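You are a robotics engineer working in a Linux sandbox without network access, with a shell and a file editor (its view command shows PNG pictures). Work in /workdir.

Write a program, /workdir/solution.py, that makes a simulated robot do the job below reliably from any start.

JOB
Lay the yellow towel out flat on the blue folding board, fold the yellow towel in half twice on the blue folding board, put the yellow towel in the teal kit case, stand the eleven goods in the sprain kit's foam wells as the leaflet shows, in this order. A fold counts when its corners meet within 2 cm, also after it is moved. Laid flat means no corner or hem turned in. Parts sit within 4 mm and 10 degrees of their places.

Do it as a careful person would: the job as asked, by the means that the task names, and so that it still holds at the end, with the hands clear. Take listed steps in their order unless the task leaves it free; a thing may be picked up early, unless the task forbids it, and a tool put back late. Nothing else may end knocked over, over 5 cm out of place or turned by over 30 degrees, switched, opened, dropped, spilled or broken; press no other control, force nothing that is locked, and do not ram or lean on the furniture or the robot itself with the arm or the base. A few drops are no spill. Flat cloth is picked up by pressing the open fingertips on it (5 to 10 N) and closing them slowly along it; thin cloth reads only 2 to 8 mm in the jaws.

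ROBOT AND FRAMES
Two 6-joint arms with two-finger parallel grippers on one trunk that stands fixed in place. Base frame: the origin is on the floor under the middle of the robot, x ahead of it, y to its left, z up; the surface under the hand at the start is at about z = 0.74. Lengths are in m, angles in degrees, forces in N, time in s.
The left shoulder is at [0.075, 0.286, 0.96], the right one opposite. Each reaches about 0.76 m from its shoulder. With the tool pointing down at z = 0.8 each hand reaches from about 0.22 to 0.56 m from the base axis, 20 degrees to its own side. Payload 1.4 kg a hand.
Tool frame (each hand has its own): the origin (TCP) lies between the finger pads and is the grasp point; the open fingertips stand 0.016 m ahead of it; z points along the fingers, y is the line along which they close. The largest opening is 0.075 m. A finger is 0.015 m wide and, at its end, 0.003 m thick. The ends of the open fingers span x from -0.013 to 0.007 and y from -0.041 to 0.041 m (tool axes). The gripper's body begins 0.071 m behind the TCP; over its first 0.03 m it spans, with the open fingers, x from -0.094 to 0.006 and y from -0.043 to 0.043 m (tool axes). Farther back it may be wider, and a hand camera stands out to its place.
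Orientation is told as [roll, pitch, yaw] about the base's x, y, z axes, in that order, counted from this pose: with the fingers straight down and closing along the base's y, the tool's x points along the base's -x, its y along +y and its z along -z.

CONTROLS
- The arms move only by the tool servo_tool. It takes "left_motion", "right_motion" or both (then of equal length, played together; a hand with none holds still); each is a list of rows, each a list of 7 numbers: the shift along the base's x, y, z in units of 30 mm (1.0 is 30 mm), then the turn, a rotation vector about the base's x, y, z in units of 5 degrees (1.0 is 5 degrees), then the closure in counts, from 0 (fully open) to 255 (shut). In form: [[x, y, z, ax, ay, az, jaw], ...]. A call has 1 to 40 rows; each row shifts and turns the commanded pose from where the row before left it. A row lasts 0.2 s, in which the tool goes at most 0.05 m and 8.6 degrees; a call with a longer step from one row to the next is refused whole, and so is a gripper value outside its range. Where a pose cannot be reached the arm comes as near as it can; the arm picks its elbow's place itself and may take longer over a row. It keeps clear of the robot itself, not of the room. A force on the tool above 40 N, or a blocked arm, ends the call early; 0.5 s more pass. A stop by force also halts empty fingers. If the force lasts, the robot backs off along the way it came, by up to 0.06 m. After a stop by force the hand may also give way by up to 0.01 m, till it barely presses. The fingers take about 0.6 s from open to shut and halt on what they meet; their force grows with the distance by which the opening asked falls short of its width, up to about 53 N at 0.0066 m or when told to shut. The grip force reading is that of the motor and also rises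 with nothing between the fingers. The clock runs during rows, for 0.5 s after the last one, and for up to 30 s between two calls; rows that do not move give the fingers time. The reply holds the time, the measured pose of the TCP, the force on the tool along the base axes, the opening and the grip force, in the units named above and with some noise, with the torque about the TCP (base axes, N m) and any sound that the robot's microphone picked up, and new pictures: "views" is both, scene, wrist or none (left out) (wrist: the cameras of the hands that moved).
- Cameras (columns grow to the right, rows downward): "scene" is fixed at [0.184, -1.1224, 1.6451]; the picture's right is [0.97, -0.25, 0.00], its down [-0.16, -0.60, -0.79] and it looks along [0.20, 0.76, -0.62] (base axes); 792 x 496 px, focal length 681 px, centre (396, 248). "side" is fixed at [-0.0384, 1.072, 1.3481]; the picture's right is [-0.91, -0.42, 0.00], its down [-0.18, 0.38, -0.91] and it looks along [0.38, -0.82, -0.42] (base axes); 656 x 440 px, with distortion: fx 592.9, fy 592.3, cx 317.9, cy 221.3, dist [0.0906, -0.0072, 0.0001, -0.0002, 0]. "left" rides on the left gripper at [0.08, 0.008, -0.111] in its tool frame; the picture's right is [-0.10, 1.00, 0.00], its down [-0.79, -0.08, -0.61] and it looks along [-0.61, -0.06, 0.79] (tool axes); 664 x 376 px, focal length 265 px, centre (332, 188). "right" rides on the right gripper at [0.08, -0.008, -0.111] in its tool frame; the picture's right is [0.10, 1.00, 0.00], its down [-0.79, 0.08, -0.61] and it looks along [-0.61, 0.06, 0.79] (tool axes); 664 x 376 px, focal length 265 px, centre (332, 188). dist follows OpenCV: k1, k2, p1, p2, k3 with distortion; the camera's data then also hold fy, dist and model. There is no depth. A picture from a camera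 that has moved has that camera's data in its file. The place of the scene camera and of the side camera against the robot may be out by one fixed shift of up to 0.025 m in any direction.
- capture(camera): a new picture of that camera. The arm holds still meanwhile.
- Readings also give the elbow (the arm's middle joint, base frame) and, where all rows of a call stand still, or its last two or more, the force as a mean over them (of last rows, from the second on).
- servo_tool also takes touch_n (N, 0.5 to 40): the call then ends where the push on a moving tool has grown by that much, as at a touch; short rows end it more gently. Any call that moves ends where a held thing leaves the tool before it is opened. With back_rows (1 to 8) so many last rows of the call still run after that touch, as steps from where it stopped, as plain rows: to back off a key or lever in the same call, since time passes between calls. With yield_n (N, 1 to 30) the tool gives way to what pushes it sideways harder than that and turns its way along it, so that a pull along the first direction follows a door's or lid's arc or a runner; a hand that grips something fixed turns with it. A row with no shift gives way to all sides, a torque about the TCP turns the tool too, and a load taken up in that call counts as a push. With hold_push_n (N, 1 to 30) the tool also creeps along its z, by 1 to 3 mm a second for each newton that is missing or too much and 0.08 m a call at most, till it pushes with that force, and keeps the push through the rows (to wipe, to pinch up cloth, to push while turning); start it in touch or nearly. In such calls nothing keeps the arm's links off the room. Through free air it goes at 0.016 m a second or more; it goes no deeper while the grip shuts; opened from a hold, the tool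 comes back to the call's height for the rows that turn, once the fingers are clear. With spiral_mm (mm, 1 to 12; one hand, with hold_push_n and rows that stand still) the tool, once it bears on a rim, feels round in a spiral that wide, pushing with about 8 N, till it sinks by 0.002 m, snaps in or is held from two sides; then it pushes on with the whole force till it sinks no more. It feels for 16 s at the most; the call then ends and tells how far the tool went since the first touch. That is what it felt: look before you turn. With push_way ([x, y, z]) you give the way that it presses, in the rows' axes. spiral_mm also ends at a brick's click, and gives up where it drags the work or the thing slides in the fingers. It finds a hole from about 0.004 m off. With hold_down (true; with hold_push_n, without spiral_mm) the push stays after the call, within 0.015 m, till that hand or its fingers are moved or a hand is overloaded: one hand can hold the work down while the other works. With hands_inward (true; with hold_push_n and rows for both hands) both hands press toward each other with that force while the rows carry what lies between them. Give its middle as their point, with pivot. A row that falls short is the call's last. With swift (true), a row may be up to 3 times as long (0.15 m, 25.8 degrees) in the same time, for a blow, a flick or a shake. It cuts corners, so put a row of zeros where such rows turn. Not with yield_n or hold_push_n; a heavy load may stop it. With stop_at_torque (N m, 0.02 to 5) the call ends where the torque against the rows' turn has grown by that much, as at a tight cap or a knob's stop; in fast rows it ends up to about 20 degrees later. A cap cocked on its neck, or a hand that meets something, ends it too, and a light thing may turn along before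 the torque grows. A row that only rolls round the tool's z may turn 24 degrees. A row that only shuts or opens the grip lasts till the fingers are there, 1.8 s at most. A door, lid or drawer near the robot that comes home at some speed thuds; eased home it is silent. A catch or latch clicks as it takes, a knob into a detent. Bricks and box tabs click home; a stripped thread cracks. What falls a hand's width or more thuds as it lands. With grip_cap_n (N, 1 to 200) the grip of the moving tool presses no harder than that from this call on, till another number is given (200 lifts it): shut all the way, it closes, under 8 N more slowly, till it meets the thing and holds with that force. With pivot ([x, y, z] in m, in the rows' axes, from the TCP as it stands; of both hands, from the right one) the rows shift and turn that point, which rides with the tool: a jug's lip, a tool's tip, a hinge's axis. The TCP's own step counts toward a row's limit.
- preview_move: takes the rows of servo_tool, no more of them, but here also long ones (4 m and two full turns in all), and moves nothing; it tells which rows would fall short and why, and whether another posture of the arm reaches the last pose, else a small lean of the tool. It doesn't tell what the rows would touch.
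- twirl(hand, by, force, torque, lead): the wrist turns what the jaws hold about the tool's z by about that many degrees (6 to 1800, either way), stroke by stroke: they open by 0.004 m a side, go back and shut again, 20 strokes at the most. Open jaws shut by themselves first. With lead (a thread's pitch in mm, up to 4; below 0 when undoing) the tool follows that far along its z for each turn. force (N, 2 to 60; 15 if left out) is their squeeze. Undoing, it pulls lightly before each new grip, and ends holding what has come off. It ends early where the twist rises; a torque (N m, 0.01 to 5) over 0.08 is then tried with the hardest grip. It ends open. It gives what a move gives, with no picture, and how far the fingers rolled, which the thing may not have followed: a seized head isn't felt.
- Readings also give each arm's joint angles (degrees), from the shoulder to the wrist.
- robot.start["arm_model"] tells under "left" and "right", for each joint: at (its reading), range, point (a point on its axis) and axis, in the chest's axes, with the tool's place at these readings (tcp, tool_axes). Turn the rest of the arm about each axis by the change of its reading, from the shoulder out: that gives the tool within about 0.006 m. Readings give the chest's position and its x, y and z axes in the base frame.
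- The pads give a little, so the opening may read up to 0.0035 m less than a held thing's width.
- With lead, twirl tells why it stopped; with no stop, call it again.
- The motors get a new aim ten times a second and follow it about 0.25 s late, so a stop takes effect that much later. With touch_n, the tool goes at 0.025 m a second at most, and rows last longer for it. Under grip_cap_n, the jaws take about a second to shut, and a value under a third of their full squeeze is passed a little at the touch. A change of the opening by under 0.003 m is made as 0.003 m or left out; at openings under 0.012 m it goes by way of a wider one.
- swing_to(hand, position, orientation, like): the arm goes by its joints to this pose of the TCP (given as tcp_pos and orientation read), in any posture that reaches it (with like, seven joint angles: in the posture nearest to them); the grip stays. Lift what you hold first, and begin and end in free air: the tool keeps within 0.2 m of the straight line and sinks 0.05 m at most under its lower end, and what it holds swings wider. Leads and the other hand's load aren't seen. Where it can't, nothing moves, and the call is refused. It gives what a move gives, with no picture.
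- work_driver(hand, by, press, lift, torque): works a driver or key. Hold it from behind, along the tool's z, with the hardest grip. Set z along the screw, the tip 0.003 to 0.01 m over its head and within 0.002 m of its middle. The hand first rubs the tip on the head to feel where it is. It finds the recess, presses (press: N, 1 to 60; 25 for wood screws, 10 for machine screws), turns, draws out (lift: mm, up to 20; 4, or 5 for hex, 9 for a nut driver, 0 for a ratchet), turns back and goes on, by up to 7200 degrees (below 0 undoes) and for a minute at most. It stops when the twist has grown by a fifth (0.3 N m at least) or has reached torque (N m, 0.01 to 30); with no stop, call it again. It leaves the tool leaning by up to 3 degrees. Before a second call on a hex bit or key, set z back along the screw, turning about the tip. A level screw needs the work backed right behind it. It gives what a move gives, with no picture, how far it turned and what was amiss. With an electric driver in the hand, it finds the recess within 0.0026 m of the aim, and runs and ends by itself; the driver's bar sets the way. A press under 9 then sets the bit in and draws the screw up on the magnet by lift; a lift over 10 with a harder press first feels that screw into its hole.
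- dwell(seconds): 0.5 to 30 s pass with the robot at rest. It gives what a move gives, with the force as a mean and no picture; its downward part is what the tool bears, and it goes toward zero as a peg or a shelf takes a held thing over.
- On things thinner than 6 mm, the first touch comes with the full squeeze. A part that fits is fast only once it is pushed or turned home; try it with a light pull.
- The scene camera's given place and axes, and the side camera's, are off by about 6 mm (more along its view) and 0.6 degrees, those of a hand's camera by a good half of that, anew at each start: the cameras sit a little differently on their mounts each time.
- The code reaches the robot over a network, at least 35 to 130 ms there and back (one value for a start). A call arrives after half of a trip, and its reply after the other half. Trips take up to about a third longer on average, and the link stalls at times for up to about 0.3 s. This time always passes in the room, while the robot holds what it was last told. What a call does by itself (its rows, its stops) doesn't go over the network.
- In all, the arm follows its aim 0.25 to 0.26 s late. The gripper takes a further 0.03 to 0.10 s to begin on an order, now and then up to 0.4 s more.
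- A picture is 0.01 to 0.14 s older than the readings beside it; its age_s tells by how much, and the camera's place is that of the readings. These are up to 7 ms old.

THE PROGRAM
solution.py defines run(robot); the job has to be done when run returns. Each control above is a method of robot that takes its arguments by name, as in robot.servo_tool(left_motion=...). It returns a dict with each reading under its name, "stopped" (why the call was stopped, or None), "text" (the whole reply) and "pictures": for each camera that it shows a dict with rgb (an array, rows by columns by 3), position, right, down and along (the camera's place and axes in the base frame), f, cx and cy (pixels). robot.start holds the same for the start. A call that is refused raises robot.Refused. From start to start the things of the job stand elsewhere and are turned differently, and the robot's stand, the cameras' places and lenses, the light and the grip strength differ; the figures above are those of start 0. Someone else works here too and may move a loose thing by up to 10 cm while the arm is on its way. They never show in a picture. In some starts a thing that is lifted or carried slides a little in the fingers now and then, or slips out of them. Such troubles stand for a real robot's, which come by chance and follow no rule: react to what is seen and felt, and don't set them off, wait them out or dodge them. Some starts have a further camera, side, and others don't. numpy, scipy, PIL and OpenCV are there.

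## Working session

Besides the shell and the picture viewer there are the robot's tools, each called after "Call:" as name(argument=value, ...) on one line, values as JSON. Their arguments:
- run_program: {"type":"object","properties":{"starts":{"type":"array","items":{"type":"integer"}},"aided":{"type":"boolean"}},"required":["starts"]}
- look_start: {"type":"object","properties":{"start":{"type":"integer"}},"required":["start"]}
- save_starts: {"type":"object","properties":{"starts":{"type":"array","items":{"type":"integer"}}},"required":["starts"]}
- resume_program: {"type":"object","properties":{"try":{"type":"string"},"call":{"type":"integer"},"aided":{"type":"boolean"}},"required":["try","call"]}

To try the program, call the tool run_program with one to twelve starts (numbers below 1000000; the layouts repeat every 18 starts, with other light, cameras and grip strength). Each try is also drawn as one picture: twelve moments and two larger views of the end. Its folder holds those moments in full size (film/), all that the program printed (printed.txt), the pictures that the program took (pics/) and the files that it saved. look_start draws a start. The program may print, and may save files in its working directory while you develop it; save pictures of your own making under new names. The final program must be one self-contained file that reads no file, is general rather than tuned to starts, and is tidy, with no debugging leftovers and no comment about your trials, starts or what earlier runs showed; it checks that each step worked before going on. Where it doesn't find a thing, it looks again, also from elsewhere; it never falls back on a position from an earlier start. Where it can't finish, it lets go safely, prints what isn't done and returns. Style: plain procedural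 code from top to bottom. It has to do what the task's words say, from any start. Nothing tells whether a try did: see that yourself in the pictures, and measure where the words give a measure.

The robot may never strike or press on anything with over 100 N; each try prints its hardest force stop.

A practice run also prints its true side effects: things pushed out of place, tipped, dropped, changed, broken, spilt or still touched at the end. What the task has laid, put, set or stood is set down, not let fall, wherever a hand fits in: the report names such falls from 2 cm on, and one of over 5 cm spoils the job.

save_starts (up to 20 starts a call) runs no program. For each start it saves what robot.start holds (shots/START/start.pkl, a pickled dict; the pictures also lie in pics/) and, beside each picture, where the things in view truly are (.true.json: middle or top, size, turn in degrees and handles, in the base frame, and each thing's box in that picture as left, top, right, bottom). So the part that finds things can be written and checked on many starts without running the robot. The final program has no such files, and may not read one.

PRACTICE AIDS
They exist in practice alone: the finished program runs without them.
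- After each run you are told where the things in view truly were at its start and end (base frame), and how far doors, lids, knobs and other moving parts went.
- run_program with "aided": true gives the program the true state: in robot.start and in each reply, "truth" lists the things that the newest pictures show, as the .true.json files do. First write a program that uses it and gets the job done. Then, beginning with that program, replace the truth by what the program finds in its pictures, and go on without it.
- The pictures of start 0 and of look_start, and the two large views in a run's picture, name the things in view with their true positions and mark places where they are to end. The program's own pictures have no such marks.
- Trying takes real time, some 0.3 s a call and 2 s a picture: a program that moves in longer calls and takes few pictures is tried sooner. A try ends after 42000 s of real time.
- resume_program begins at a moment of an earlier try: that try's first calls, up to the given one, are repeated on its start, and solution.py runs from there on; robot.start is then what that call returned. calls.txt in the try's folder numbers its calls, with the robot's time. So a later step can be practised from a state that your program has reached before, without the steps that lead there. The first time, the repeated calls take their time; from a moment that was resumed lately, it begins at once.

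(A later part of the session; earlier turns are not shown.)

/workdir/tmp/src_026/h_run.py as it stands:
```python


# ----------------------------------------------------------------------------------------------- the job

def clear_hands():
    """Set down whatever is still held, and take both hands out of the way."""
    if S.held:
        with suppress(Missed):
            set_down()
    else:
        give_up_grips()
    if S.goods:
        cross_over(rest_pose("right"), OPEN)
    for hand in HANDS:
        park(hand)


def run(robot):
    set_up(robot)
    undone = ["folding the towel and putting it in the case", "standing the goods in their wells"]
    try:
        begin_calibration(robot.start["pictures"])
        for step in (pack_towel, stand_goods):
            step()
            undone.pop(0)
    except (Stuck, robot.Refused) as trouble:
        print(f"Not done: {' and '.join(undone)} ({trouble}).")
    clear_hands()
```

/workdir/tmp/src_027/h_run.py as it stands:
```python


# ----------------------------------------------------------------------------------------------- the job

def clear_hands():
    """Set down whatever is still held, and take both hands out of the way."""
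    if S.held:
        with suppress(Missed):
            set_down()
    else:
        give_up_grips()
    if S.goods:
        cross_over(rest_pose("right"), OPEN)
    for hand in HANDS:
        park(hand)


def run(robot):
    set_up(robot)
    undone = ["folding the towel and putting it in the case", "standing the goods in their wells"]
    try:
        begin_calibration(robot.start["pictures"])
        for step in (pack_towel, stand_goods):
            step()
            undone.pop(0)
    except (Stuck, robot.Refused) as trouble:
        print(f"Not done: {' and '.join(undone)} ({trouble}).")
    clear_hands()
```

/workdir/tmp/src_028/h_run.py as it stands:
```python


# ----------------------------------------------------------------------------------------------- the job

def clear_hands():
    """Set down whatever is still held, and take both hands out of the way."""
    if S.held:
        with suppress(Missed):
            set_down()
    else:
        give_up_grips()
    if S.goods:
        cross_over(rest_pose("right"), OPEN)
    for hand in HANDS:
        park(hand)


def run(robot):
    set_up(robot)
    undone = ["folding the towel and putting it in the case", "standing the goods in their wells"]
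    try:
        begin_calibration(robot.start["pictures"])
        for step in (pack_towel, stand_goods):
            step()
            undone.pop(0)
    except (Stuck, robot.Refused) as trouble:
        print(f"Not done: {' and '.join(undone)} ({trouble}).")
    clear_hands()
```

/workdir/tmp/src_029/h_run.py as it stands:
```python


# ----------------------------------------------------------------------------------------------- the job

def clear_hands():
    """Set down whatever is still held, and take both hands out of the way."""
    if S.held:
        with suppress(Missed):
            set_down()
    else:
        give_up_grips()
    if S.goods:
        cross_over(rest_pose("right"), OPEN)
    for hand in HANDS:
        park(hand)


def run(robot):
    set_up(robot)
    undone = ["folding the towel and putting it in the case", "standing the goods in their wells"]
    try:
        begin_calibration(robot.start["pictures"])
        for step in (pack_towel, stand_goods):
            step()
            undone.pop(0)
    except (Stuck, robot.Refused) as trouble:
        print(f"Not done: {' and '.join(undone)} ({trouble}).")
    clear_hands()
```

```bash
cd /workdir; cat src/a_core.py
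```

```text
"""Flatten and fold the towel, put it in the sprain kit's case, and stand the goods in their wells.

Lengths are in metres and angles in radians. A pose is a pair (position, rotation matrix) in the base frame.
"""
from contextlib import suppress
from functools import cache
from types import SimpleNamespace

import cv2
import numpy as np
from scipy import ndimage
from scipy.spatial.transform import Rotation

DEG = np.pi / 180
UP = np.array([0.0, 0.0, 1.0])
HANDS = ("left", "right")
SIDE = {"left": 1, "right": -1}
OTHER = {"left": "right", "right": "left"}

# The arms and their hands.
SHOULDER_UP = 0.0409
SHOULDER = np.array([0.02, 0.0, 0.0])
UPPER_ARM = np.array([0.0, 0.0, 0.264])
FOREARM = np.array([0.245, 0.0, 0.06])
WRIST = np.array([0.074, 0.0, 0.0])
HAND = np.array([0.1663, 0.0, -0.044])
STRAIGHT = -np.arctan2(FOREARM[0], FOREARM[2])
TOOL_AXES = np.array([[0.0, 0.0, 1.0], [0.0, 1.0, 0.0], [-1.0, 0.0, 0.0]])
POINTING_DOWN = np.diag([-1.0, 1.0, -1.0])
FINGERTIPS = np.array([0.004, 0.0, 0.016])
OPEN = 0.075
JOINT_FRICTION = np.array([0.3, 1.7, 1.05, 1.35, 1.05, 1.15]) * DEG
STIFFNESS = np.array([80, 80, 80, 20, 20, 20])
BEAM_MIDDLE, BEAM_HALF = np.array([0.04, 0.0, 0.82]), np.array([0.122, 0.435, 0.034])
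HOME = np.array([0, 15, 0, 72, 0, 0]) * DEG

# The table, the board and the case. The case's x runs from the towel's bay to the foam.
TABLE_Z = 0.74
BOARD_HALF, BOARD_Z = np.array([0.1883, 0.2083]), 0.746
CASE_HALF, RIM_Z, FOAM_Z, FLOOR_Z = np.array([0.168, 0.110]), 0.763, 0.7575, 0.744
BAY_MIDDLE, BAY_HALF = np.array([-0.0625, 0.0]), np.array([0.102, 0.106])
WELL_PLAY = 0.001

# Half the width (and half the depth, for the box) and the height of each kind of goods.
GOODS = {
    "bandage": (0.021, 0.050),
    "jar": (0.0195, 0.041),
    "can": (0.0175, 0.090),
    "roll": (0.021, 0.025),
    "box": (0.011, 0.055),
    "vial": (0.008, 0.052),
}
BOX_HALF = np.array([0.020, 0.011])

# The leaflet's plan, in its order: which kind goes where in the case.
WELLS = [
    ("bandage", (0.135, 0.0795)), ("bandage", (0.135, 0.0265)),
    ("jar", (0.135, -0.0787)), ("can", (0.135, -0.0265)),
    ("roll", (0.076, 0.0795)), ("roll", (0.076, 0.0265)),
    ("box", (0.076, -0.0177)),
    ("vial", (0.0911, -0.0568)), ("vial", (0.0911, -0.0878)),
    ("vial", (0.0611, -0.0568)), ("vial", (0.0611, -0.0878)),
]

S = SimpleNamespace()


class Stuck(Exception):
    """A step cannot be finished."""


class Missed(Exception):
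    """A grip did not take, or did not hold."""


# ---------------------------------------------------------------------------------------------- geometry

def rotation(axis, angle):
    """Rotation matrices about the x, y or z axis."""
    i, j = (axis + 1) % 3, (axis + 2) % 3
    m = np.zeros(np.shape(angle) + (3, 3))
    m[..., axis, axis] = 1
    m[..., i, i] = m[..., j, j] = np.cos(angle)
    m[..., j, i] = np.sin(angle)
    m[..., i, j] = -m[..., j, i]
    return m


def rot_x(a):
    return rotation(0, a)


def rot_y(a):
    return rotation(1, a)


def rot_z(a):
    return rotation(2, a)


def turned(axes, v):
    return (axes @ np.asarray(v, float)[..., None])[..., 0]


def placed(points, pose):
    return pose[0][..., None, :] + points @ np.swapaxes(pose[1], -1, -2)


def stack(*parts):
    return np.stack(np.broadcast_arrays(*parts), -1)


def combinations(*options):
    return [grid.ravel() for grid in np.meshgrid(*options, indexing="ij")]


def turn_of(vector):
    return cv2.Rodrigues(np.asarray(vector, float))[0]


def vector_of(turn):
    return Rotation.from_matrix(turn).as_rotvec()


def wrap(a, period=2 * np.pi):
    return (a + period / 2) % period - period / 2


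def norm(v):
    return np.linalg.norm(v, axis=-1)


def unit(v):
    return v / (norm(v)[..., None] + 1e-12)


def heading_of(v):
    return np.arctan2(v[..., 1], v[..., 0])


def direction(a):
    return np.stack([np.cos(a), np.sin(a)], -1)


def at_height(xy, z):
    xy = np.asarray(xy, float)[..., :2]
    return np.concatenate([xy, np.broadcast_to(z, xy.shape[:-1])[..., None]], -1)


def from_frame(frame, xy):
    """Points given in a level frame (x, y, yaw), in the base frame."""
    return np.asarray(xy)[..., :2] @ rot_z(frame[2])[:2, :2].T + frame[:2]


def to_frame(frame, xy):
    return (np.asarray(xy)[..., :2] - frame[:2]) @ rot_z(frame[2])[:2, :2]


def outside_box(xy, half):
    """Signed distance from a centred rectangle or box."""
    d = np.abs(xy) - half
    return norm(np.maximum(d, 0)) + np.minimum(d.max(-1), 0)


def attitude(heading, tilt):
    """Tool axes that close on a level line across `heading`, the fingers leaning that way by `tilt`."""
    return rot_z(heading) @ rot_y(-tilt) @ POINTING_DOWN


def blend(a, b, share):
    return a[0] + (b[0] - a[0]) * share, turn_of(vector_of(b[1] @ a[1].T) * share) @ a[1]


# -------------------------------------------------------------------------------------------- kinematics

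def arm_points(hand, q):
    """The elbow, the two wrist joints and the TCP, with the tool's axes, for one set of joint angles or many."""
    swing, pitches = rot_z(q[..., 0]), np.cumsum(q[..., 1:4], -1)
    upper, fore, wrist = (swing @ rot_y(pitches[..., i]) for i in range(3))
    tool = wrist @ rot_z(q[..., 4]) @ rot_x(q[..., 5])
    elbow = S.base[hand] + swing @ SHOULDER + upper @ UPPER_ARM
    joint = elbow + fore @ FOREARM
    centre = joint + wrist @ WRIST
    return elbow, joint, centre, centre + tool @ HAND, tool @ TOOL_AXES


def forward(hand, q):
    return arm_points(hand, q)[3:]


def inverse(hand, pose):
    """The joint angles for one pose or many; the elbow comes out straight where it is too far."""
    tool = pose[1] @ TOOL_AXES.T
    centre = pose[0] - S.base[hand] - tool @ HAND
    swing = heading_of(centre)
    m = rot_z(-swing) @ tool
    pitch, yaw = np.arctan2(-m[..., 2, 0], m[..., 0, 0]), np.arcsin(np.clip(m[..., 1, 0], -1, 1))
    roll = np.arctan2(-m[..., 1, 2], m[..., 1, 1])
    out = norm(centre[..., :2]) - SHOULDER[0] - WRIST[0] * np.cos(pitch)
    up = centre[..., 2] + WRIST[0] * np.sin(pitch)
    a, b = norm(UPPER_ARM), norm(FOREARM)
    bend = np.arccos(np.clip((out ** 2 + up ** 2 - a ** 2 - b ** 2) / (2 * a * b), -1, 1))
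    shoulder = np.arctan2(out, up) - np.arctan2(b * np.sin(bend), a + b * np.cos(bend))
    elbow = bend + STRAIGHT
    return stack(swing, shoulder, elbow, pitch - shoulder - elbow, yaw, roll)


def jacobian(hand, q):
    places = forward(hand, q + np.vstack([np.zeros(6), 1e-6 * np.eye(6)]))[0]
    return (places[1:] - places[0]).T / 1e-6


def joints_for(hand, pose):
    """The motor angles that put the real tool at a pose."""
    part = S.x[PART[hand]]
    q = inverse(hand, (pose[0] - part[SHIFT], pose[1]))
    return q - joint_errors(part, q, S.play[hand]) - S.slack[hand]


def turns_for(hand, shift):
    """How the joints turn for each metre that the tool shifts along a vector."""
    tcp, axes = forward(hand, S.q[hand])
    return (inverse(hand, (tcp + 0.01 * shift, axes)) - S.q[hand]) / 0.01


def room_of(hand, q):
    """How far the joints stay from their ends and the elbow from being stretched."""
    low, high = S.limits[hand]
    return np.minimum(np.minimum(q - low, high - q).min(-1), 0.36 * (q[..., 2] - STRAIGHT - 11 * DEG))


def tool_pose(hand):
    return real_pose(hand, S.x[PART[hand]], S.q[hand], S.play[hand], S.slack[hand])


def bearing(hand, xy):
    return heading_of(np.asarray(xy)[..., :2] - S.base[hand][:2])


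def opening(hand):
    return S.reply[hand + "_gripper_width"]


def read_pose(reply, hand):
    turn = Rotation.from_euler("xyz", reply[hand + "_orientation"], degrees=True).as_matrix()
    return np.array(reply[hand + "_tcp_pos"]), turn @ POINTING_DOWN


def take_readings(reply):
    S.reply = reply
    S.q = {hand: inverse(hand, read_pose(reply, hand)) for hand in HANDS}


def set_up(robot):
    S.__dict__.clear()
    S.robot, S.base, S.limits, S.play, S.jaw, S.aim, S.friction, S.doubt = robot, {}, {}, {}, {}, {}, {}, {}
    for hand in HANDS:
        model = robot.start["arm_model"][hand]
        S.base[hand] = np.round(robot.start["chest position"], 3) + model["point"][0] + SHOULDER_UP * UP
        ends = (np.delete(model["range"], 2, 0).T - [0, 0, 90, 0, 90, 0]) * DEG
        S.limits[hand] = np.sort(ends * [-SIDE[hand], 1, 1, 1, SIDE[hand], -SIDE[hand]], 0)
        S.play[hand], S.jaw[hand], S.aim[hand] = np.zeros(6), OPEN, read_pose(robot.start, hand)
        S.friction[hand] = JOINT_FRICTION.copy()
        S.doubt[hand] = np.eye(2) * (0.2 * JOINT_FRICTION[:, None, None]) ** 2
    take_readings(robot.start)
```

```bash
cd /workdir; cat src/f_goods_sight.py
```

```text
# -------------------------------------------------------------------------------------- seeing the goods
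# A good has a kind, a foot (the middle of its underside) and axes, of which z runs from its foot to its top.
# Its pose is found by moving a coloured model of it until that covers the most pixels of the same colours.

# Each kind's profile from the middle of its foot to that of its top: share of its width, height, colour so far.
PROFILES = {
    "bandage": [(0.89, 0, "beige"), (0.99, 0.003, "beige"), (0.98, 0.0153, "beige"), (0.98, 0.0342, "navy"),
                (0.98, 0.048, "beige"), (0.88, 0.05, "beige"), (0, 0.05, "beige")],
    "jar": [(0.93, 0, "green"), (0.99, 0.002, "green"), (0.97, 0.0395, "green"), (0, 0.041, "green")],
    "can": [(1.01, 0.0035, "white"), (1.01, 0.0638, "blue"), (0.9, 0.087, "white"), (0, 0.09, "white")],
    "roll": [(0.65, 0, "brown"), (1, 0, "white"), (1, 0.024, "grey"), (0.65, 0.025, "white"), (0, 0.025, "brown")],
    "box": [(0.98, 0, "red"), (0.97, 0.0548, "red"), (0, 0.055, "red")],
    "vial": [(0.9, 0, "pink"), (1.02, 0.012, "pink"), (1, 0.034, "pink"), (0.85, 0.0415, "pink"),
             (0.64, 0.051, "white"), (0, 0.052, "white")],
}
TOWEL_TOP = 0.775
MAIN_COLOUR = {"bandage": "beige", "jar": "green", "can": "blue", "roll": "brown", "box": "red", "vial": "pink"}

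# Each colour's ranges of warmth, coolness and light, the mix of red, green and blue that measures it, and its weight.
COLOURS = {
    "beige": ((0.08, 0.26), (-0.22, -0.06), (0.12, 1.1), (1, 0, -1), 1),
    "navy": ((-0.7, 0.05), (0.22, 0.9), (0.0, 0.4), (-1, 0, 1), 0.7),
    "green": ((-2, -0.07), (-1.2, -0.03), (0.08, 1.1), (-0.5, 1, -0.5), 1),
    "blue": ((-2, -0.3), (0.38, 1.5), (0.08, 0.8), (0, -1, 1), 1),
    "brown": ((0.1, 0.6), (-0.9, -0.18), (0.0, 0.6), (1, 0, -0.9), 1),
    "red": ((0.45, 2), (-0.6, 0.06), (0.05, 0.9), (1, -1, 0), 1),
    "pink": ((0.2, 0.85), (0.08, 0.5), (0.1, 1.1), (1, -1, 0), 1),
    "white": ((-0.08, 0.04), (0.03, 0.11), (0.25, 2), None, 0.3),
    "grey": ((-0.15, 0.06), (-0.05, 0.115), (0.15, 0.76), None, 0.3),
}


def half_size(kind):
    radius, height = GOODS[kind]
    return np.r_[BOX_HALF if kind == "box" else (radius, radius), height / 2]


def girth(kind, angles):
    """Points round a good's cross-section."""
    around = direction(angles)
    return around / (np.abs(around).max(-1, keepdims=True) if kind == "box" else 1) * half_size(kind)[:2]


def outline_points(kind):
    """Points round a good's foot and top, in its axes."""
    return np.vstack([at_height(girth(kind, np.arange(16) * np.pi / 8), z) for z in (0.0, GOODS[kind][1])])


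def middle_of(good):
    return good.foot + good.axes[:, 2] * GOODS[good.kind][1] / 2


@cache
def surface(kind, step):
    """For each part of a good its colour, points all over it, and the outward area that each point stands for."""
    parts, start = [], np.zeros(2)
    for *end, colour in PROFILES[kind]:
        size = half_size(kind)[:2].mean()
        count = int(np.pi * (start[0] + end[0]) * size * norm((end - start) * [size, 1]) / step ** 2) + 8
        along, angles = (np.arange(count)[:, None] + 0.5) / count, np.arange(count) * 2.39996
        points, beside, ahead = (at_height(spot[:, :1] * girth(kind, angles + turn), spot[:, 1])
                                 for shift, turn in ((0, 0), (0, 1e-4), (1e-4, 0))
                                 for spot in [start + (along + shift) * (end - start)])
        areas = np.cross(beside - points, ahead - points) * 2e8 * np.pi / count
        parts.append((colour, points, areas * COLOURS[colour][4]))
        start = np.array(end)
    return parts


def pixels_in(view, colour):
    ranges = zip((view.warm, view.cool, view.light), COLOURS[colour])
    return np.all([(values > low) & (values < high) for values, (low, high) in ranges], 0)


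def hulls_of(mask):
    filled = mask.astype(np.uint8)
    for outline in cv2.findContours(filled, cv2.RETR_EXTERNAL, cv2.CHAIN_APPROX_SIMPLE)[0]:
        cv2.fillConvexPoly(filled, cv2.convexHull(outline), 1)
    return filled > 0


def likeness(view, colour):
    """From 1 where a picture shows a colour to -1 where it does not, passing 0 halfway across each edge."""
    if colour not in view.likeness:
        own, mix = pixels_in(view, colour), COLOURS[colour][3]
        if colour == "brown":
            own = hulls_of(own | grow(own, 8) & (view.light < 0.2) & (view.cool < -0.01) & (view.warm > -0.02))
        if colour == "red":
            own = hulls_of(own)
        if colour == "white":
            own |= view.smooth[..., 1:].min(2) > FULL - 8
        like = 2.0 * own - 1
        if mix:
            amount = view.shade @ np.float32(mix)
            peak = cv2.dilate(amount * own, np.ones((7, 7)))
            like = np.where(own & grow(own, -2), 1, np.clip(4 * amount / np.maximum(peak, 1e-6) - 2, -1, 1))
            like[(peak <= 0) | (amount > 1.3 * peak)] = -1
        like, haze = (cv2.GaussianBlur(like.astype(np.float32), (0, 0), blur) for blur in (0.8, 3))
        view.likeness[colour] = np.dstack([like, np.ones_like(like), like - haze])
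    return view.likeness[colour]


def covered_by(view, goods, margin):
    return grow(np.any([np.zeros(view.hidden.shape)] + [silhouette(view, good) for good in goods], 0), margin)


def evidence(view, good):
    """What a picture tells about each of a good's colours, leaving out what other goods hide or mimic."""
    others = [other for other in S.goods if other is not good]
    before = [other for other in others if norm(middle_of(other) - view.pose[0]) < norm(middle_of(good) - view.pose[0])]
    alike = covered_by(view, [other for other in others if other.kind == good.kind], 2) & ~covered_by(view, [good], -2)
    free = ~covered_by(view, before, 2) & ~alike & (view.hidden == 0)
    free[[0, -1]] = free[:, [0, -1]] = False
    return {colour: likeness(view, colour) * free[..., None] for *_, colour in PROFILES[good.kind]}


def coverage(good, feet, axes, view, maps, step):
    """For many poses: the pixels that agree less those that don't, those seen, the edges that agree, all pixels."""
    totals = np.zeros((len(feet), 4))
    sunk = FOAM_Z if outside_box(to_frame(S.x[CASE], good.foot), CASE_HALF) < 0 else 0
    cameras, alongs = ((view.pose[0] - feet)[:, None] @ axes)[:, 0], view.pose[1][:, 2] @ axes
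    for colour, points, areas in surface(good.kind, step):
        facing = np.maximum(cameras @ areas.T - (points * areas).sum(1), 0)
        points, facing = points[facing.any(0)], facing[:, facing.any(0)]
        spots = feet[:, None] + points @ axes.transpose(0, 2, 1)
        depths = np.maximum(alongs @ points.T - (cameras * alongs).sum(1, keepdims=True), 0.03)
        pixels = facing * view.f ** 2 / depths ** 3 * np.clip((spots[..., 2] - sunk) / 0.002 + 0.5, 0, 1)
        totals += np.c_[(pixels[:, None] @ sample(maps[colour], project(view, spots)))[:, 0], pixels.sum(1)]
    return totals


def agreement(good, view):
    """What share of a good is in a picture's sight, and how well that matches the picture."""
    totals = coverage(good, good.foot[None], good.axes[None], view, evidence(view, good), 0.004)[0]
    return totals[1] / (totals[3] + 1e-6), totals[0] / (totals[1] + 0.05 * totals[3] + 1e-6)


def fit_good(good, views, shifts, turns=(), pivot=None):
    """Where pictures show a good, given some likely shifts and turns about a pivot, and how well it matches there."""
    freedoms = np.array([np.r_[shift, 0, 0, 0] for shift in shifts] + [np.r_[0, 0, 0, turn] for turn in turns])
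    maps, pivot = [evidence(view, good) for view in views], middle_of(good) if pivot is None else pivot
    mean, root, chance = np.zeros(len(freedoms)), np.eye(len(freedoms)), np.random.default_rng(0)
    step = 0.0012 * 1.5 ** int(np.log(max(min(norm(good.foot - view.pose[0]) for view in views) / 0.15, 1)) / 0.4)

    def judge(amounts, step):
        moves = amounts @ freedoms
        turn = Rotation.from_rotvec(moves[:, 3:]).as_matrix()
        feet, axes = pivot + moves[:, :3] + turn @ (good.foot - pivot), turn @ good.axes
        return feet, axes, np.array([coverage(good, feet, axes, *each, step) for each in zip(views, maps)])

    for rounds in range(12):
        steps = chance.normal(size=(8 * len(mean) + 8, len(mean))) @ root
        trials = mean + np.vstack([steps, -steps])
        totals = judge(trials, step * (2 if rounds < 6 else 1))[2]
        scores = totals @ ([1, 0, 0.5, 0] if rounds < 3 else [0.1, 0, 2, 0])
        scores = (scores / (0.2 * np.sqrt(totals[..., 3].mean(1, keepdims=True)) + 1)).sum(0)
        best = trials[np.argsort(2.5 * np.log1p(trials ** 2 / 4).sum(1) - scores)[:len(trials) // 5]]
        root = np.linalg.cholesky(0.25 * root.T @ root + 0.75 * (best - mean).T @ (best - mean) / len(best)).T
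        mean = best.mean(0)
    feet, axes, totals = judge(mean[None], step)
    shares = totals[:, 0] / (totals[:, 0, 3:] + 1e-6)
    return SimpleNamespace(kind=good.kind, foot=feet[0], axes=axes[0], shown=shares[:, 1].max(),
                           explained=totals[:, 0, 0].sum(), match=shares[:, 0].sum() / (shares[:, 1].sum() + 0.05))


def ground_under(points):
    """The height of the table, the board, the case or the towel in it."""
    local = to_frame(S.x[CASE], points)
    outside = outside_box(local, CASE_HALF)
    ground = np.where(outside_box(to_frame(S.x[BOARD], points), BOARD_HALF) < 0.003, BOARD_Z, TABLE_Z)
    ground = np.where(outside < 0.003, np.where(outside > -0.007, RIM_Z, FOAM_Z), ground)
    return np.where(outside_box(local - BAY_MIDDLE, BAY_HALF) < -0.015, TOWEL_TOP, ground)


def resting(kind, xy, heading, lying):
    """A good that stands at a spot (0), or lies there on its broad (1) or narrow (2) side, its top toward a heading."""
    axes, half = rot_z(heading) @ rot_y((lying > 0) * np.pi / 2) @ rot_z((lying == 1) * np.pi / 2), half_size(kind)
    middle = at_height(xy, ground_under(xy) + half[2 - lying])
    return SimpleNamespace(kind=kind, foot=middle - half[2] * axes[:, 2], axes=axes)


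def posture_of(good):
    lying = 2 - np.abs(good.axes[2]).argmax()
    return lying if good.kind == "box" else min(lying, 1)


def stands(good):
    return good.axes[2, 2] > np.cos(8 * DEG)


def fit_resting(good, view, spread, turn):
    """Where a picture shows a good that keeps its posture on level ground; a level view may be off in height."""
    turns = [turn * UP] * (good.kind == "box" or not stands(good))
    level = unit(view.pose[0] - middle_of(good))[2] < 0.35
    seen = fit_good(good, [view], np.diag([spread, spread, 0.006 if level else 0.0007]), turns)
    seen.foot[2], seen.distance = good.foot[2], norm(middle_of(seen) - view.pose[0])
    return seen


def stands_out(good, view):
    """Whether a good shows against the table, the board or the case, unlike a picture or a thing in the room."""
    body = silhouette(view, good)
    around = grow(body, 7) & ~grow(body, 3) & ~covered_by(view, S.goods, 2) & (view.hidden == 0)
    table = (np.abs(view.warm) < 0.05) & (np.abs(view.cool) < 0.05) & (view.light > 0.45)
    wanted = 0.65 if good.kind == "roll" else 0.35
    return (pixels_in(view, MAIN_COLOUR[good.kind])[around].sum() < 0.3 * around.sum()
            and (ground_under(middle_of(good)) > TABLE_Z or (table | view.teal)[around].sum() > wanted * around.sum()))


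def best_posture(kind, view, uv, postures):
    """The good that best explains a picture round a pixel, of those that rest in one of these ways."""
    seen = []
    for lying in postures:
        level = half_size(kind)[2 - lying] * (2 if kind == "roll" and not lying else 1)
        xy = on_level(view, uv, ground_under(on_level(view, uv, TABLE_Z + level)) + level)[:2]
        headings = np.arange(3 if kind == "box" else 6 if lying else 1) * np.pi / 3
        seen += [fit_resting(resting(kind, xy, heading, lying), view, 0.007, 0.5) for heading in headings]
    return max(seen, key=lambda good: good.explained if kind == "box" else good.match)


def doubt_posture(good, seen, view):
    """For the box, or a good that matches a picture poorly, another way of resting that is clearly better, if any."""
    if good.kind == "box" or seen.match < 0.68:
        goods, now = S.goods, posture_of(good)
        forget(good)
        other = best_posture(good.kind, view, project(view, middle_of(seen)),
                             [lying for lying in range(3 if good.kind == "box" else 2) if lying != now])
        S.goods = goods
        match, lead = (0.6, 1.1 if posture_of(other) else 1) if good.kind == "box" else (seen.match + 0.09, 0.85)
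        better = other.match > max(match, 0.45) and other.explained > lead * seen.explained
        return other if better and other.shown > 0.6 else None


def good_in_patch(view, kind, uv, may_lie):
    """The standing or lying good that best explains a patch of its main colour, if there is one."""
    radius, height = GOODS[kind]
    spot = on_level(view, uv.mean(0), TABLE_Z + height / 2)
    area = len(uv) * (norm(spot - view.pose[0]) / view.f) ** 2 / (2 * radius * (0.008 if kind == "roll" else height))
    if norm(spot - view.pose[0]) > 0.65 or not 0.05 < area < 8 or outside_box(spot[:2] - [0.48, -0.05], [0.4, 0.65]) > 0:
        return None
    seen = best_posture(kind, view, uv.mean(0), [0])
    seen = may_lie and doubt_posture(seen, seen, view) or seen
    return seen if seen.match > 0.35 and seen.shown > 0.6 and stands_out(seen, view) else None


def forget(good):
    S.goods = [other for other in S.goods if other is not good]


def see_goods(view, fallen=()):
    """Bring the loose goods up to date with a picture: move those it shows, drop those it lacks, add new ones."""
    for good in sorted(S.goods, key=lambda good: norm(good.foot - view.pose[0])):
        distance = norm(middle_of(good) - view.pose[0])
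        shown, match = agreement(good, view) if good.well is None else (0, 0)
        if shown > 0.4 and distance < max(1.5 * good.distance, 0.3):
            seen = fit_resting(good, view, 0.005 + 0.01 * distance, 0.15)
            other = doubt_posture(good, seen, view) if norm((good.foot - tip_of("right"))[:2]) < 0.04 else None
            if other or seen.match < 0.3 and (seen.shown > 0.5 or shown > 0.7 and match < -0.5):
                forget(good)
                S.goods += [SimpleNamespace(well=None, shifted=False, **vars(other))] if other else []
            elif seen.match > 0.3 and distance < max(good.distance, 0.2):
                vars(good).update(vars(seen))
    for kind, colour in MAIN_COLOUR.items():
        own = pixels_in(view, colour) & ~view.yellow & (view.hidden == 0) & ~covered_by(view, S.goods, 5)
        patches, count = ndimage.label(grow(grow(grow(own, -1), 5 if kind == "bandage" else 3), -1))
        for label in np.flatnonzero(np.bincount(patches.ravel())[1:] > 12) + 1:
            seen = good_in_patch(view, kind, pixels_of(patches == label), kind in fallen)
            if seen and all(norm(middle_of(good) - middle_of(seen)) > 0.018 + 0.02 * seen.distance for good in S.goods):
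                S.goods.append(SimpleNamespace(well=None, shifted=False, **vars(seen)))
```

```bash
cd /workdir; cat src/g_goods.py; cat src/h_run.py
```

```text
# --------------------------------------------------------------------------------------- planning a grip
# A hold is the right tool's pose in a good's axes. A place is a foot and axes that a good is to have.

PAD = np.array([0.001, 0.0, 0.010])
GRIP_DEPTH = {"bandage": 0.016, "jar": 0.013, "can": 0.022, "roll": 0.005, "box": 0.017, "vial": 0.015}
HEADINGS, TILTS = np.arange(0, 360, 7.5) * DEG, np.arange(-60, 101, 2.5) * DEG
FINGER_GAP = 0.006


def distance_to(good, points):
    half = half_size(good.kind)
    local = (points - good.foot) @ good.axes - half * UP
    if good.kind == "box":
        return outside_box(local, half)
    return outside_box(stack(norm(local[..., :2]), local[..., 2]), half[1:])


def finger_points(width):
    """Points all over the two fingers, in the tool's axes."""
    rings = FINGER.reshape(4, 4, 3)
    rings = np.vstack([np.linspace(a, b, count, endpoint=False) for a, b, count in zip(rings, rings[1:], (4, 3, 2))]
                      + [rings[3:]])
    backs = np.linspace(rings[:, 1], rings[:, 3], 5).reshape(-1, 3)
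    points = np.vstack([rings[:, 0], backs]) + [0, width / 2, 0]
    return np.vstack([points, points * [1, -1, 1]])


def body_points():
    """Points on the underside of the right hand's body and round its camera, in the tool's axes."""
    palm = stack(*combinations(np.linspace(-0.094, 0.006, 6), np.linspace(-0.045, 0.045, 6), [-0.06]))
    back = stack(*combinations([-0.094, 0.006], np.linspace(-0.045, 0.045, 4), [-0.08, -0.1, -0.13, -0.16]))
    camera = S.mount["right"][0] + stack(*combinations(*[(-0.012, 0.012)] * 3))
    return np.vstack([palm, back, camera, S.mount["right"][0] - np.outer([0.03, 0.05], [1, 0, 0])])


def goods_gap(points, but):
    """The least distance from each set of points to all the goods but one."""
    near = [good for good in S.goods if good is not but and norm(points[..., :2] - good.foot[:2]).min() < 0.12]
    return np.min([np.full(points.shape[:-2], 0.05)] + [distance_to(good, points).min(-1) for good in near], 0)


def ground_gap(points):
    return (points[..., 2] - ground_under(points)).min(-1)


def leaflet_line():
    """The leaflet stands beyond this x and leans away from the robot."""
    return S.x[BOARD][0] + BOARD_HALF[0] + 0.02


def crowding(gap, wanted):
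    return np.where(gap > 0, 3 * np.maximum(1 - gap / wanted, 0) ** 2, np.inf)


def holds_on(kind, depth, short):
    """The holds on a good, some way below its top and short of its middle, for each tilt and each heading."""
    headings = np.arange(4) * np.pi / 2 if kind == "box" else HEADINGS
    axes = attitude(headings, TILTS[:, None])
    return (GOODS[kind][1] - depth) * UP - axes @ PAD - short * at_height(axes[..., 2], 0.0), axes


def width_of(kind, hold):
    """How wide a good is between the fingers."""
    return 2 * np.where((kind == "box") & (np.abs(hold[1][..., 0, 1]) > 0.7), BOX_HALF[0], GOODS[kind][0])


def pose_at(place, hold):
    return place.foot + turned(place.axes, hold[0]), place.axes @ hold[1]


def hold_costs(good, place, holds, gap):
    """What it costs to have holds on a good at places, with the fingers `gap` from its sides."""
    tcp, axes = pose_at(place, holds)
    axes = np.broadcast_to(axes, tcp.shape + (3,))
    q, above = (joints_for("right", (tcp + rise * UP, axes)) for rise in (0, 0.08))
    cost = np.maximum(2 * strain_of("right", q), strain_of("right", above))
    cost += crowding(np.minimum(body_gap("right", q), body_gap("right", above)), 0.016) * 0.7
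    widths = np.broadcast_to(width_of(good.kind, holds), cost.shape)
    farthest = max(leaflet_line(), place.foot[..., 0].max() + 0.03)
    for width in np.unique(widths):
        for part, air in ((finger_points(width + 2 * gap), 0.0), (body_points(), 0.007)):
            pick = np.isfinite(cost) & (widths == width)
            if pick.any():
                points = placed(part, (tcp[pick], axes[pick]))
                ahead = (farthest + 0.35 * (points[..., 2] - TABLE_Z) - points[..., 0]).min(-1)
                cost[pick] += crowding(goods_gap(points, good) - air, 0.009) + crowding(ahead, 0.006) / 3
                cost[pick] += crowding(ground_gap(points) - air + 0.005, air + 0.006) / 2
    sight = np.linspace(S.mount["right"][0], PAD + 0.02 * UP, 12)[2:-2]
    return cost + 0.7 * (goods_gap(placed(sight, (tcp, axes)), good) < 0.006)


def well_place(index):
    foot = at_height(from_frame(S.x[CASE], WELLS[index][1]), FLOOR_Z)
    return SimpleNamespace(foot=foot, axes=rot_z(S.x[CASE][2]))


def entry(index, ways):
    """The places by which a good enters its well: leaning toward a way, low edge first, on to the wall, upright."""
    kind, well = WELLS[index][0], well_place(index)
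    lean, bias = (16 if kind == "vial" else 12) * DEG, 0.004 if kind == "box" else 0.003
    dip = lean * norm(half_size(kind)[:2]) / np.sqrt(2) * (1.35 if kind == "box" else 1)
    way = rot_z(ways + S.x[CASE][2])
    stops = [(-bias, dip + 0.009, 1), (-bias, dip + 0.0025, 1), (-bias, -0.001, 1), (0.002, -0.0025, 1),
             (0.003, -0.008, 0.35), (0.001, FLOOR_Z - FOAM_Z, 0)]
    return [SimpleNamespace(foot=at_height(well.foot, FOAM_Z + z) + along * way[..., 0],
                            axes=way @ rot_y(share * lean) @ rot_z(-ways)) for along, z, share in stops]


def entry_costs(good, index, holds):
    """The ways in which a good may lean into a well, and what each costs with each of some holds."""
    ways = (np.arange(4) + 0.5) * np.pi / 2 if good.kind == "box" else np.arange(8) * np.pi / 4
    place = entry(index, ways[:, None])[3]
    skin = placed(np.vstack([points for _, points, _ in surface(good.kind, 0.004)]), (place.foot, place.axes))
    sideways = direction(ways) @ holds[1][:, :2, 1].T
    costs = hold_costs(good, place, holds, 0) + crowding(goods_gap(skin, good), 0.004) + 0.5 * (1 - sideways ** 2)
    return ways, costs


def free_spots(good):
    """The roomiest spots on the table at three distances that suit the right hand, and what each costs."""
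    spots = at_height(level_grid((0.42, -0.35), (0.12, 0.18), 0.03).reshape(3, -1, 2), TABLE_Z)
    room = np.minimum(goods_gap(spots[..., None, :] + 0.01 * UP, good),
                      outside_box(to_frame(S.x[CASE], spots), CASE_HALF) - 0.02)
    costs = crowding(room - GOODS[good.kind][0], 0.025) + 30 * norm(spots[..., :2] - [0.38, -0.36]) ** 2
    return spots[range(3), costs.argmin(1)], costs.min(1)


def plan_move(good, index=None):
    """The cheapest way to move a good to a well or else to a free spot: its cost and the holds at both ends."""
    spots = [(resting(good.kind, spot[:2], 0, 0), cost) for spot, cost in zip(*free_spots(good))]
    if posture_of(good):
        spots += [(resting(good.kind, spots[0][0].foot[:2], side * 110 * DEG, posture_of(good)), 3) for side in (1, -1)]
    best = SimpleNamespace(cost=np.inf)
    for depth, short, extra in ((1, 0, 0), (0.45, 0, 1.5), (0.3, 0.009 if good.kind == "box" else 0.004, 4)):
        if best.cost < extra:
            break
        holds = holds_on(good.kind, max(depth * GRIP_DEPTH[good.kind], 0.002), short)
        taking = hold_costs(good, good, holds, FINGER_GAP) + extra + 1 - good.match
        for tcp, axes in S.missed:
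            alike = np.trace(axes.T @ good.axes @ holds[1], axis1=-2, axis2=-1) > 1 + 2 * np.cos(20 * DEG)
            taking += 0.8 * alike * (norm(pose_at(good, holds)[0] - tcp) < 0.03)
        taking += ((TILTS[:, None] - 12 * DEG) / (50 * DEG if index is None else 25 * DEG)) ** 2
        taking += 20 * (good.axes @ holds[1])[..., 2, 1] ** 2
        turns = np.arange(taking.shape[1])
        turns = np.abs(wrap(turns - turns[:, None], len(turns)))
        changes = np.where((good.kind == "box") & (turns % 2 == 1) & (index is not None), np.inf, 0.003 * turns)
        for place, cost in spots if index is None else [(well_place(index), 0)]:
            pairs = taking[:, :, None] + hold_costs(good, place, holds, 0.0025)[:, None] + changes + cost
            costs = pairs.min(1)
            pick = np.unravel_index(np.argsort(costs, None)[:80], costs.shape)
            costs = costs[pick]
            if index is not None:
                costs += entry_costs(good, index, (holds[0][pick], holds[1][pick]))[1].min(0)
            if costs.min() < best.cost:
                tilt, last = np.array(pick)[:, costs.argmin()]
                first = pairs[tilt, :, last].argmin()
                take, leave = ((holds[0][tilt, i], holds[1][tilt, i]) for i in (first, first if index is None else last))
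                best = SimpleNamespace(cost=costs.min(), good=good, index=index, take=take, leave=leave)
    return best


def plan_for(index):
    """The next move toward filling a well: straight there, by way of a free spot, or of a neighbour out of the way.

    A far good is taken with the hand nearly level, which needs room well behind it.
    """
    loose = [good for good in S.goods if good.well is None]
    fitting = [good for good in loose if good.kind == WELLS[index][0]]
    best = min((plan_move(good, index) for good in fitting), key=lambda plan: plan.cost)
    far = all(norm((good.foot - S.base["right"])[:2]) > 0.67 for good in fitting)
    neighbours = [good for good in loose
                  if any(0 < norm(good.foot - other.foot) < (0.18 if far else 0.09) for other in fitting)]
    for goods, limit in ((fitting, 2.9), (neighbours, 0 if far else 99)):
        if best.cost > limit:
            plans = [plan_move(good) for good in goods if not good.shifted]
            best = min([best] + plans, key=lambda plan: plan.cost + 1.5 * (plan is not best))
    if not np.isfinite(best.cost):
        if len(S.looked_from) > 9:
            raise Stuck(f"there is no way to take the {WELLS[index][0]}")
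        S.search = fitting[0].foot[:2]
        view = look_from_above(at_height(patch(S.search, 0.04), TABLE_Z + 0.03), S.looked_from, 0.88)
        forget(fitting[0])
        see_goods(view, missing_kinds())
        raise Missed("a good seems out of reach")
    return best


# ------------------------------------------------------------------------------------- handling the goods

def cross_over(pose, width):
    """Take the right hand to a pose: up, over all that stands in the way and clear of the leaflet, and down."""
    now, held = tool_pose("right"), S.held
    points = [finger_points(max(width, opening("right"))), body_points()]
    points = np.vstack(points + ([(outline_points(held.kind) - held.hold[0]) @ held.hold[1]] if held else []))
    turning = norm(vector_of(pose[1] @ now[1].T)) > 30 * DEG or norm(pose[0] - now[0]) > 0.05
    far = turning and any(stretched(joints_for("right", each)) for each in (now, pose))
    stride, clearance = (0.022, 0.045) if far else (0.035, 0.014)
    for height in np.arange(0, 0.25, 0.012) + min(now[0][2], pose[0][2]):
        ends = [(np.array([np.clip(0.21, x, x + 0.02), y, max(z, height)]), axes) for (x, y, z), axes in (now, pose)]
        inner = [(np.r_[np.clip(place[0], 0.23, leaflet_line() - 0.11), place[1:]], axes) for place, axes in ends]
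        route = [ends[0], *(inner if turning else []), ends[1]]
        across = np.vstack([np.linspace(joints_for("right", a), joints_for("right", b),
                                        3 * int(np.ceil(way_between("right", a, b) / stride)) + 1)[1:]
                            for a, b in zip(route, route[1:])] + [joints_for("right", ends[1])] * 3)
        swept = placed(points, real_pose("right", S.x[PART["right"]], across, S.play["right"], S.slack["right"]))
        if min(goods_gap(swept, held).min(), ground_gap(swept).min()) > clearance:
            break
    rise = paths_through({"right": [ends[0]]}, 0.025)["right"]
    sink = [joints_for("right", blend(ends[1], pose, share))
            for share in shares_of(way_between("right", ends[1], pose), 0.025, True)]
    path = rise + list(across[2:-3:3]) + sink
    done = pursue({"right": path}, {"right": np.where(np.arange(len(path)) < len(rise), S.jaw["right"], width)})
    check_hold()
    return done


def check_hold():
    """Keep the held good's pose up to date with the hand, and notice when it has slipped out."""
    good = S.held
    if good:
        tcp, axes = tool_pose("right")
        good.axes = axes @ good.hold[1].T
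        good.foot = tcp - good.axes @ good.hold[0]
        if opening("right") < 0.5 * width_of(good.kind, good.hold):
            S.held, S.search = None, tcp[:2]
            forget(good)
            raise Missed("a good has slipped out")


def look_at_goods():
    """A picture by the right hand, with the seated goods following the case and the held one the hand."""
    check_hold()
    view = look("right")
    check_hold()
    for good in S.goods:
        if good.well is not None:
            vars(good).update(vars(well_place(good.well)))
    return view


def look_from_above(points, tried, lowest=0.92, face=UP):
    pose = viewpoint("right", points, lowest, tried, face)
    tried.append(pose[0])
    cross_over(pose, OPEN)
    return look_at_goods()


def missing_kinds():
    known = [good.kind for good in S.goods]
    return [kind for kind in GOODS if known.count(kind) < [each for each, _ in WELLS].count(kind)]


def find_goods():
    """Look over the table from one place after another, beginning where one went missing, till all are known."""
    spots, tried, rounds = [], [], 0
    while missing_kinds():
        if not len(spots):
            if rounds == 3:
                raise Stuck("not to be found: " + ", ".join(missing_kinds()))
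            spots = level_grid((0.48, -0.3 + 0.1 * rounds), (0.3, 0.26 + 0.16 * rounds), 0.04).reshape(-1, 2)
            spots, rounds = at_height(spots, TABLE_Z + 0.03), rounds + 1
        middle = spots[norm(spots[:, :2] - S.search).argmin()]
        view = look_from_above(spots[norm(spots - middle) < 0.17], tried)
        see_goods(view, missing_kinds() if S.handled or rounds > 1 else ())
        seen = in_sight(view, project(view, spots)) & (norm(spots - view.pose[0]) < 0.45)
        spots = spots[~seen & (norm(spots - middle) > 0.05)]


def headroom(good):
    """How far the hand has to rise from its hold for the fingertips to clear a good."""
    return placed(outline_points(good.kind), (good.foot, good.axes))[:, 2].max() + 0.014


def sink_to(pose):
    """Lower the right hand to a pose, aiming a stretched arm beyond it by what it lacks; tells whether it is there."""
    aim = pose
    for _ in range(3):
        done = glide({"right": [aim]}, 0.01)
        off = tool_pose("right")[0] - pose[0]
        if not done or abs(off[2]) < 0.005 or not stretched(S.q["right"]):
            break
        aim = shifted(aim, -np.clip(off[2], -0.01, 0.01) * UP)
    return done and norm(off) < 0.008


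def take(plan):
    """Grip a good after a close look at it."""
    good, width = plan.good, float(width_of(plan.good.kind, plan.take))
    S.handled, S.search = True, good.foot[:2]
    for _ in range(2):
        pose = pose_at(good, plan.take)
        rise = headroom(good) - (pose[0] + pose[1] @ FINGERTIPS)[2]
        cross_over(shifted(pose, rise * UP), width + 2 * FINGER_GAP)
        see_goods(look_at_goods())
        if not any(each is good for each in S.goods):
            raise Missed("a good is not where it was")
        if norm(pose_at(good, plan.take)[0] + rise * UP - tool_pose("right")[0]) < 0.012:
            break
    if not np.isfinite(hold_costs(good, good, (plan.take[0][None], plan.take[1][None]), FINGER_GAP - 0.002)).all():
        raise Missed("there is no room for the fingers")
    pose = pose_at(good, plan.take)
    pursue(paths_through({"right": [shifted(pose, (rise - 0.006) * UP)]}, 0.01))
    settle({"right": shifted(pose, (rise - 0.006) * UP)}, 0.003)
    if sink_to(pose):
        work_jaws({"right": [0, 0]}, grip_cap_n=14 if good.kind == "box" else 18, free=False)
    if not -0.0055 < opening("right") - width < 0.004:
        work_jaws({"right": [width + 2 * FINGER_GAP] * 3}, free=False)
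        pursue(paths_through({"right": [shifted(tool_pose("right"), rise * UP)]}, 0.012))
        S.missed.append(pose)
        forget(good)
        raise Missed("the fingers did not close on the good")
    off, across = good.axes.T @ (tool_pose("right")[0] - pose[0]), plan.take[1][:, 1]
    off = plan.leave[1] @ plan.take[1].T @ (off - across * (off @ across))
    good.hold, good.doubt, S.held = (plan.leave[0] + off, plan.leave[1]), 2.5 if stands(good) else 6, good
    check_hold()


def look_in_hand():
    """See how the held good really sits between the fingers."""
    view, good = look_at_goods(), S.held
    tcp, axes = tool_pose("right")
    across, up = axes[:, 1], good.axes[:, 2]
    for doubt, turn in np.array([(good.doubt, 0.14), (11, 0.3)]) * {"roll": 0.6, "box": (1, 0.2)}.get(good.kind, 1):
        shifts = [0.0015 * doubt * up, 0.0011 * doubt * np.cross(across, up), 0.002 * across]
        seen = fit_good(good, [view], shifts, [turn * across], tcp + axes @ PAD)
        if seen.match > 0.42 and seen.shown > 0.25:
            good.hold, good.doubt = (seen.axes.T @ (tcp - seen.foot), seen.axes.T @ axes), 1
            break
    check_hold()
    return view


def release():
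    """Press the held good home, open the fingers as far as there is room, and lift them off."""
    good, width = S.held, float(width_of(S.held.kind, S.held.hold))
    bear_down(["right"], 2)
    check_hold()
    gap = np.clip(goods_gap(placed(finger_points(width), tool_pose("right")), good) - 0.003, 0.0028, FINGER_GAP)
    work_jaws({"right": [width + 2 * gap] * 3}, free=False)
    S.held = None
    pursue(paths_through({"right": [shifted(tool_pose("right"), (headroom(good) - tip_of("right")[2]) * UP)]}, 0.01))


def set_down():
    """Stand the held good on a free spot, or lay it there with its top toward the robot if the hold allows no more."""
    good = S.held
    spots, costs = free_spots(good)
    turns = rot_z(HEADINGS) @ np.array([np.eye(3), good.axes])[:, None, None]
    feet = spots[:, None] - (outline_points(good.kind) @ turns[..., 2, :, None]).min(-2) * UP
    usual, lenient = (hold_costs(good, SimpleNamespace(foot=feet + lift * UP, axes=turns), good.hold, FINGER_GAP)
                      for lift in (0, 0.012))
    costs = costs[:, None] + np.minimum(usual, lenient + 4)
    costs = np.minimum(costs, 99) + 20 * (1 - turns[..., 2, 2]) + 4 * turns[..., 0, 2]
    askew, spot, heading = np.unravel_index(costs.argmin(), costs.shape)
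    place = SimpleNamespace(foot=feet[askew, spot, heading], axes=turns[askew, 0, heading])
    cross_over(shifted(pose_at(place, good.hold), 0.016 * UP), 0)
    look_in_hand()
    glide({"right": [shifted(pose_at(place, good.hold), -0.002 * UP)]}, 0.005, free=False)
    release()
    lying, S.search = posture_of(good), middle_of(good)[:2]
    place = resting(good.kind, S.search, heading_of(good.axes[:, 2 if lying else 0]), lying)
    vars(good).update(vars(place), shifted=not lying)
    see_goods(look_at_goods())


def shows_case(view):
    """Whether a picture has the case, or the goods in it, where they are thought to be."""
    looks = [agreement(good, view) for good in S.goods if good.well is not None]
    return view.case_seen or any(shown > 0.3 and match > 0.35 for shown, match in looks)


def has_entered(good, index):
    """Whether the whole foot of the held good is down in a well."""
    rim = placed(outline_points(good.kind), (good.foot, good.axes))[:16]
    return rim[:, 2].max() < FOAM_Z - 0.004 and norm((good.foot - well_place(index).foot)[:2]) < 0.006


def slide_in(index, way):
    """Dip the held good's low edge into a well, push it to the wall and stand it up; tells whether it is in."""
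    good = S.held
    stops = [pose_at(place, good.hold) for place in entry(index, way)]
    glide({"right": stops[1:2]}, 0.006)
    settle({"right": stops[1]}, 0.002)
    shove = give_under("right", at_height(1.8 * direction(way + S.x[CASE][2]), -0.7))
    glide({"right": stops[2:3] + [shifted(stop, shove) for stop in stops[3:]]}, 0.005, free=False)
    check_hold()
    sunk = good.foot[2] < FOAM_Z - 0.005
    look_in_hand()
    return sunk and has_entered(good, index)


def seat(index):
    """Lower the held good into a well, trying other ways of leaning it; the box has one try for each grip."""
    good = S.held
    for _ in range(6):
        ways, costs = entry_costs(good, index, (good.hold[0][None], good.hold[1][None]))
        costs = costs[:, 0] + [0.7 * S.failed.count((index, way)) for way in ways]
        if not np.isfinite(costs).any():
            break
        way = ways[costs.argmin()]
        cross_over(pose_at(entry(index, way)[0], good.hold), 0)
        if not shows_case(look_in_hand()):
            cross_over((at_height(tool_pose("right")[0], 0.94), tool_pose("right")[1]), 0)
            find_case("right")
            continue
        if norm(pose_at(entry(index, way)[0], good.hold)[0] - tool_pose("right")[0]) > 0.015:
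            continue
        if slide_in(index, way):
            home = shifted(tool_pose("right"), min(FLOOR_Z - good.foot[2], 0) * UP)
            glide({"right": [home if stands(good) else pose_at(well_place(index), good.hold)]}, 0.005, free=False)
            release()
            vars(good).update(vars(well_place(index)), well=index)
            return S.filled.add(index)
        S.failed.append((index, way))
        pursue(paths_through({"right": [shifted(tool_pose("right"), 0.016 * UP)]}, 0.006), free=False)
        if good.kind == "box":
            break
    raise Missed("a good does not go into its well")


def fit_in_well(good, views):
    return fit_good(good, views, np.eye(3) * 0.002, np.eye(3)[:2] * 0.1, good.foot + 0.01 * UP)


def fit_astray(good, views):
    """The pose near its well that best explains pictures of a good; the box may have tipped toward either end."""
    goods, fits = S.goods, []
    forget(good)
    for tip in (0, 50, -50, 80, -80) if good.kind == "box" else (0,):
        axes = good.axes @ rot_y(tip * DEG)
        foot = middle_of(good) + 0.004 * UP - axes[:, 2] * GOODS[good.kind][1] / 2
        start = SimpleNamespace(kind=good.kind, foot=foot, axes=axes)
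        fits.append(fit_good(start, views, np.eye(3) * 0.006, np.eye(3)[:2] * [[0.2], [0.3]]))
    S.goods = goods
    return max(fits, key=lambda seen: seen.explained * (seen.axes[2, 2] > -0.3))


def sits_well(good, views):
    """Whether pictures show a good upright and down in its well; of the box, the last has to show a broad face."""
    seen = fit_in_well(good, views)
    off, sight = 2 * (middle_of(seen) - middle_of(good)) + good.foot - seen.foot, unit(good.foot - views[-1].pose[0])
    if good.kind == "box":
        last, edge_on = views[-1:], abs(sight @ good.axes[:, 1]) < 0.25
        if edge_on or fit_astray(good, last).explained > 1.07 * fit_in_well(good, last).explained:
            return False
    leeway = 1.3 if len(views) > 1 else 1
    return (seen.shown > 0.3 and seen.match > 0.36 / leeway and abs(seen.foot[2] - FLOOR_Z) < 0.0042 * leeway
            and seen.axes[2, 2] > np.cos((12 if good.kind == "roll" else 8) * DEG * leeway)
            and norm(off - sight * (off @ sight)) < 0.0048 * leeway)


def check_seated(good, view):
    """Make sure that a good sits in its well, looking from elsewhere if in doubt; if not, it counts as loose again."""
    views, tried, face = [view], [], good.axes[:, 1 if good.kind == "box" else 2]
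    for _ in range(3):
        if sits_well(good, views):
            return
        tried += list(tool_pose("right")[0] + np.vstack([np.eye(3), -np.eye(3)]) * 0.04)
        views.append(look_from_above(at_height(patch(good.foot, 0.06), FOAM_Z + 0.02), tried, 0.88, face))
    if not sits_well(good, views[1:]):
        seen = fit_astray(good, views)
        S.filled.remove(good.well)
        vars(good).update(vars(seen), well=None, shifted=False, distance=0.0)
        if seen.match < 0.4:
            S.search = good.foot[:2]
            forget(good)


def stand_goods():
    """Fill the wells in the leaflet's order, and look at them all once more at the end."""
    S.search, S.handled, S.missed, S.failed, S.looked_from = np.array([0.4, -0.3]), False, [], [], []
    park("left")
    find_case("right")
    for _ in range(4 * len(WELLS)):
        try:
            if S.held:
                set_down()
            find_goods()
            if len(S.filled) < len(WELLS):
                plan = plan_for(min(set(range(len(WELLS))) - S.filled))
                take(plan)
                if plan.index is not None:
                    seat(plan.index)
                    check_seated(plan.good, look_at_goods())
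            else:
                view = look_from_above(at_height(from_frame(S.x[CASE], patch((0.1, 0), (0.06, 0.11))), FOAM_Z), [])
                for good in [good for good in S.goods if good.well is not None]:
                    check_seated(good, view)
                if len(S.filled) == len(WELLS):
                    return
        except Missed:
            continue
    raise Stuck("the goods do not come to stand in their wells")


# ----------------------------------------------------------------------------------------------- the job

def find_board_and_case():
    """Begin with the first pictures, or else with new ones for which the hands have moved aside."""
    try:
        begin_calibration(S.robot.start["pictures"])
    except Stuck:
        for hand in HANDS:
            travel(hand, rest_pose(hand), OPEN)
        take_readings(S.robot.dwell(seconds=1))
        begin_calibration({camera: S.robot.capture(camera=camera)["pictures"][camera] for camera in PART})


def clear_hands():
    """Set down whatever is still held, and take both hands out of the way."""
    if S.held:
        with suppress(Missed):
            set_down()
    else:
        give_up_grips()
    if S.goods:
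        cross_over(rest_pose("right"), OPEN)
    for hand in HANDS:
        park(hand)


def run(robot):
    set_up(robot)
    undone = ["folding the towel and putting it in the case", "standing the goods in their wells"]
    try:
        find_board_and_case()
        for step in (pack_towel, stand_goods):
            step()
            undone.pop(0)
    except (Stuck, robot.Refused) as trouble:
        print(f"Not done: {' and '.join(undone)} ({trouble}).")
    clear_hands()
```

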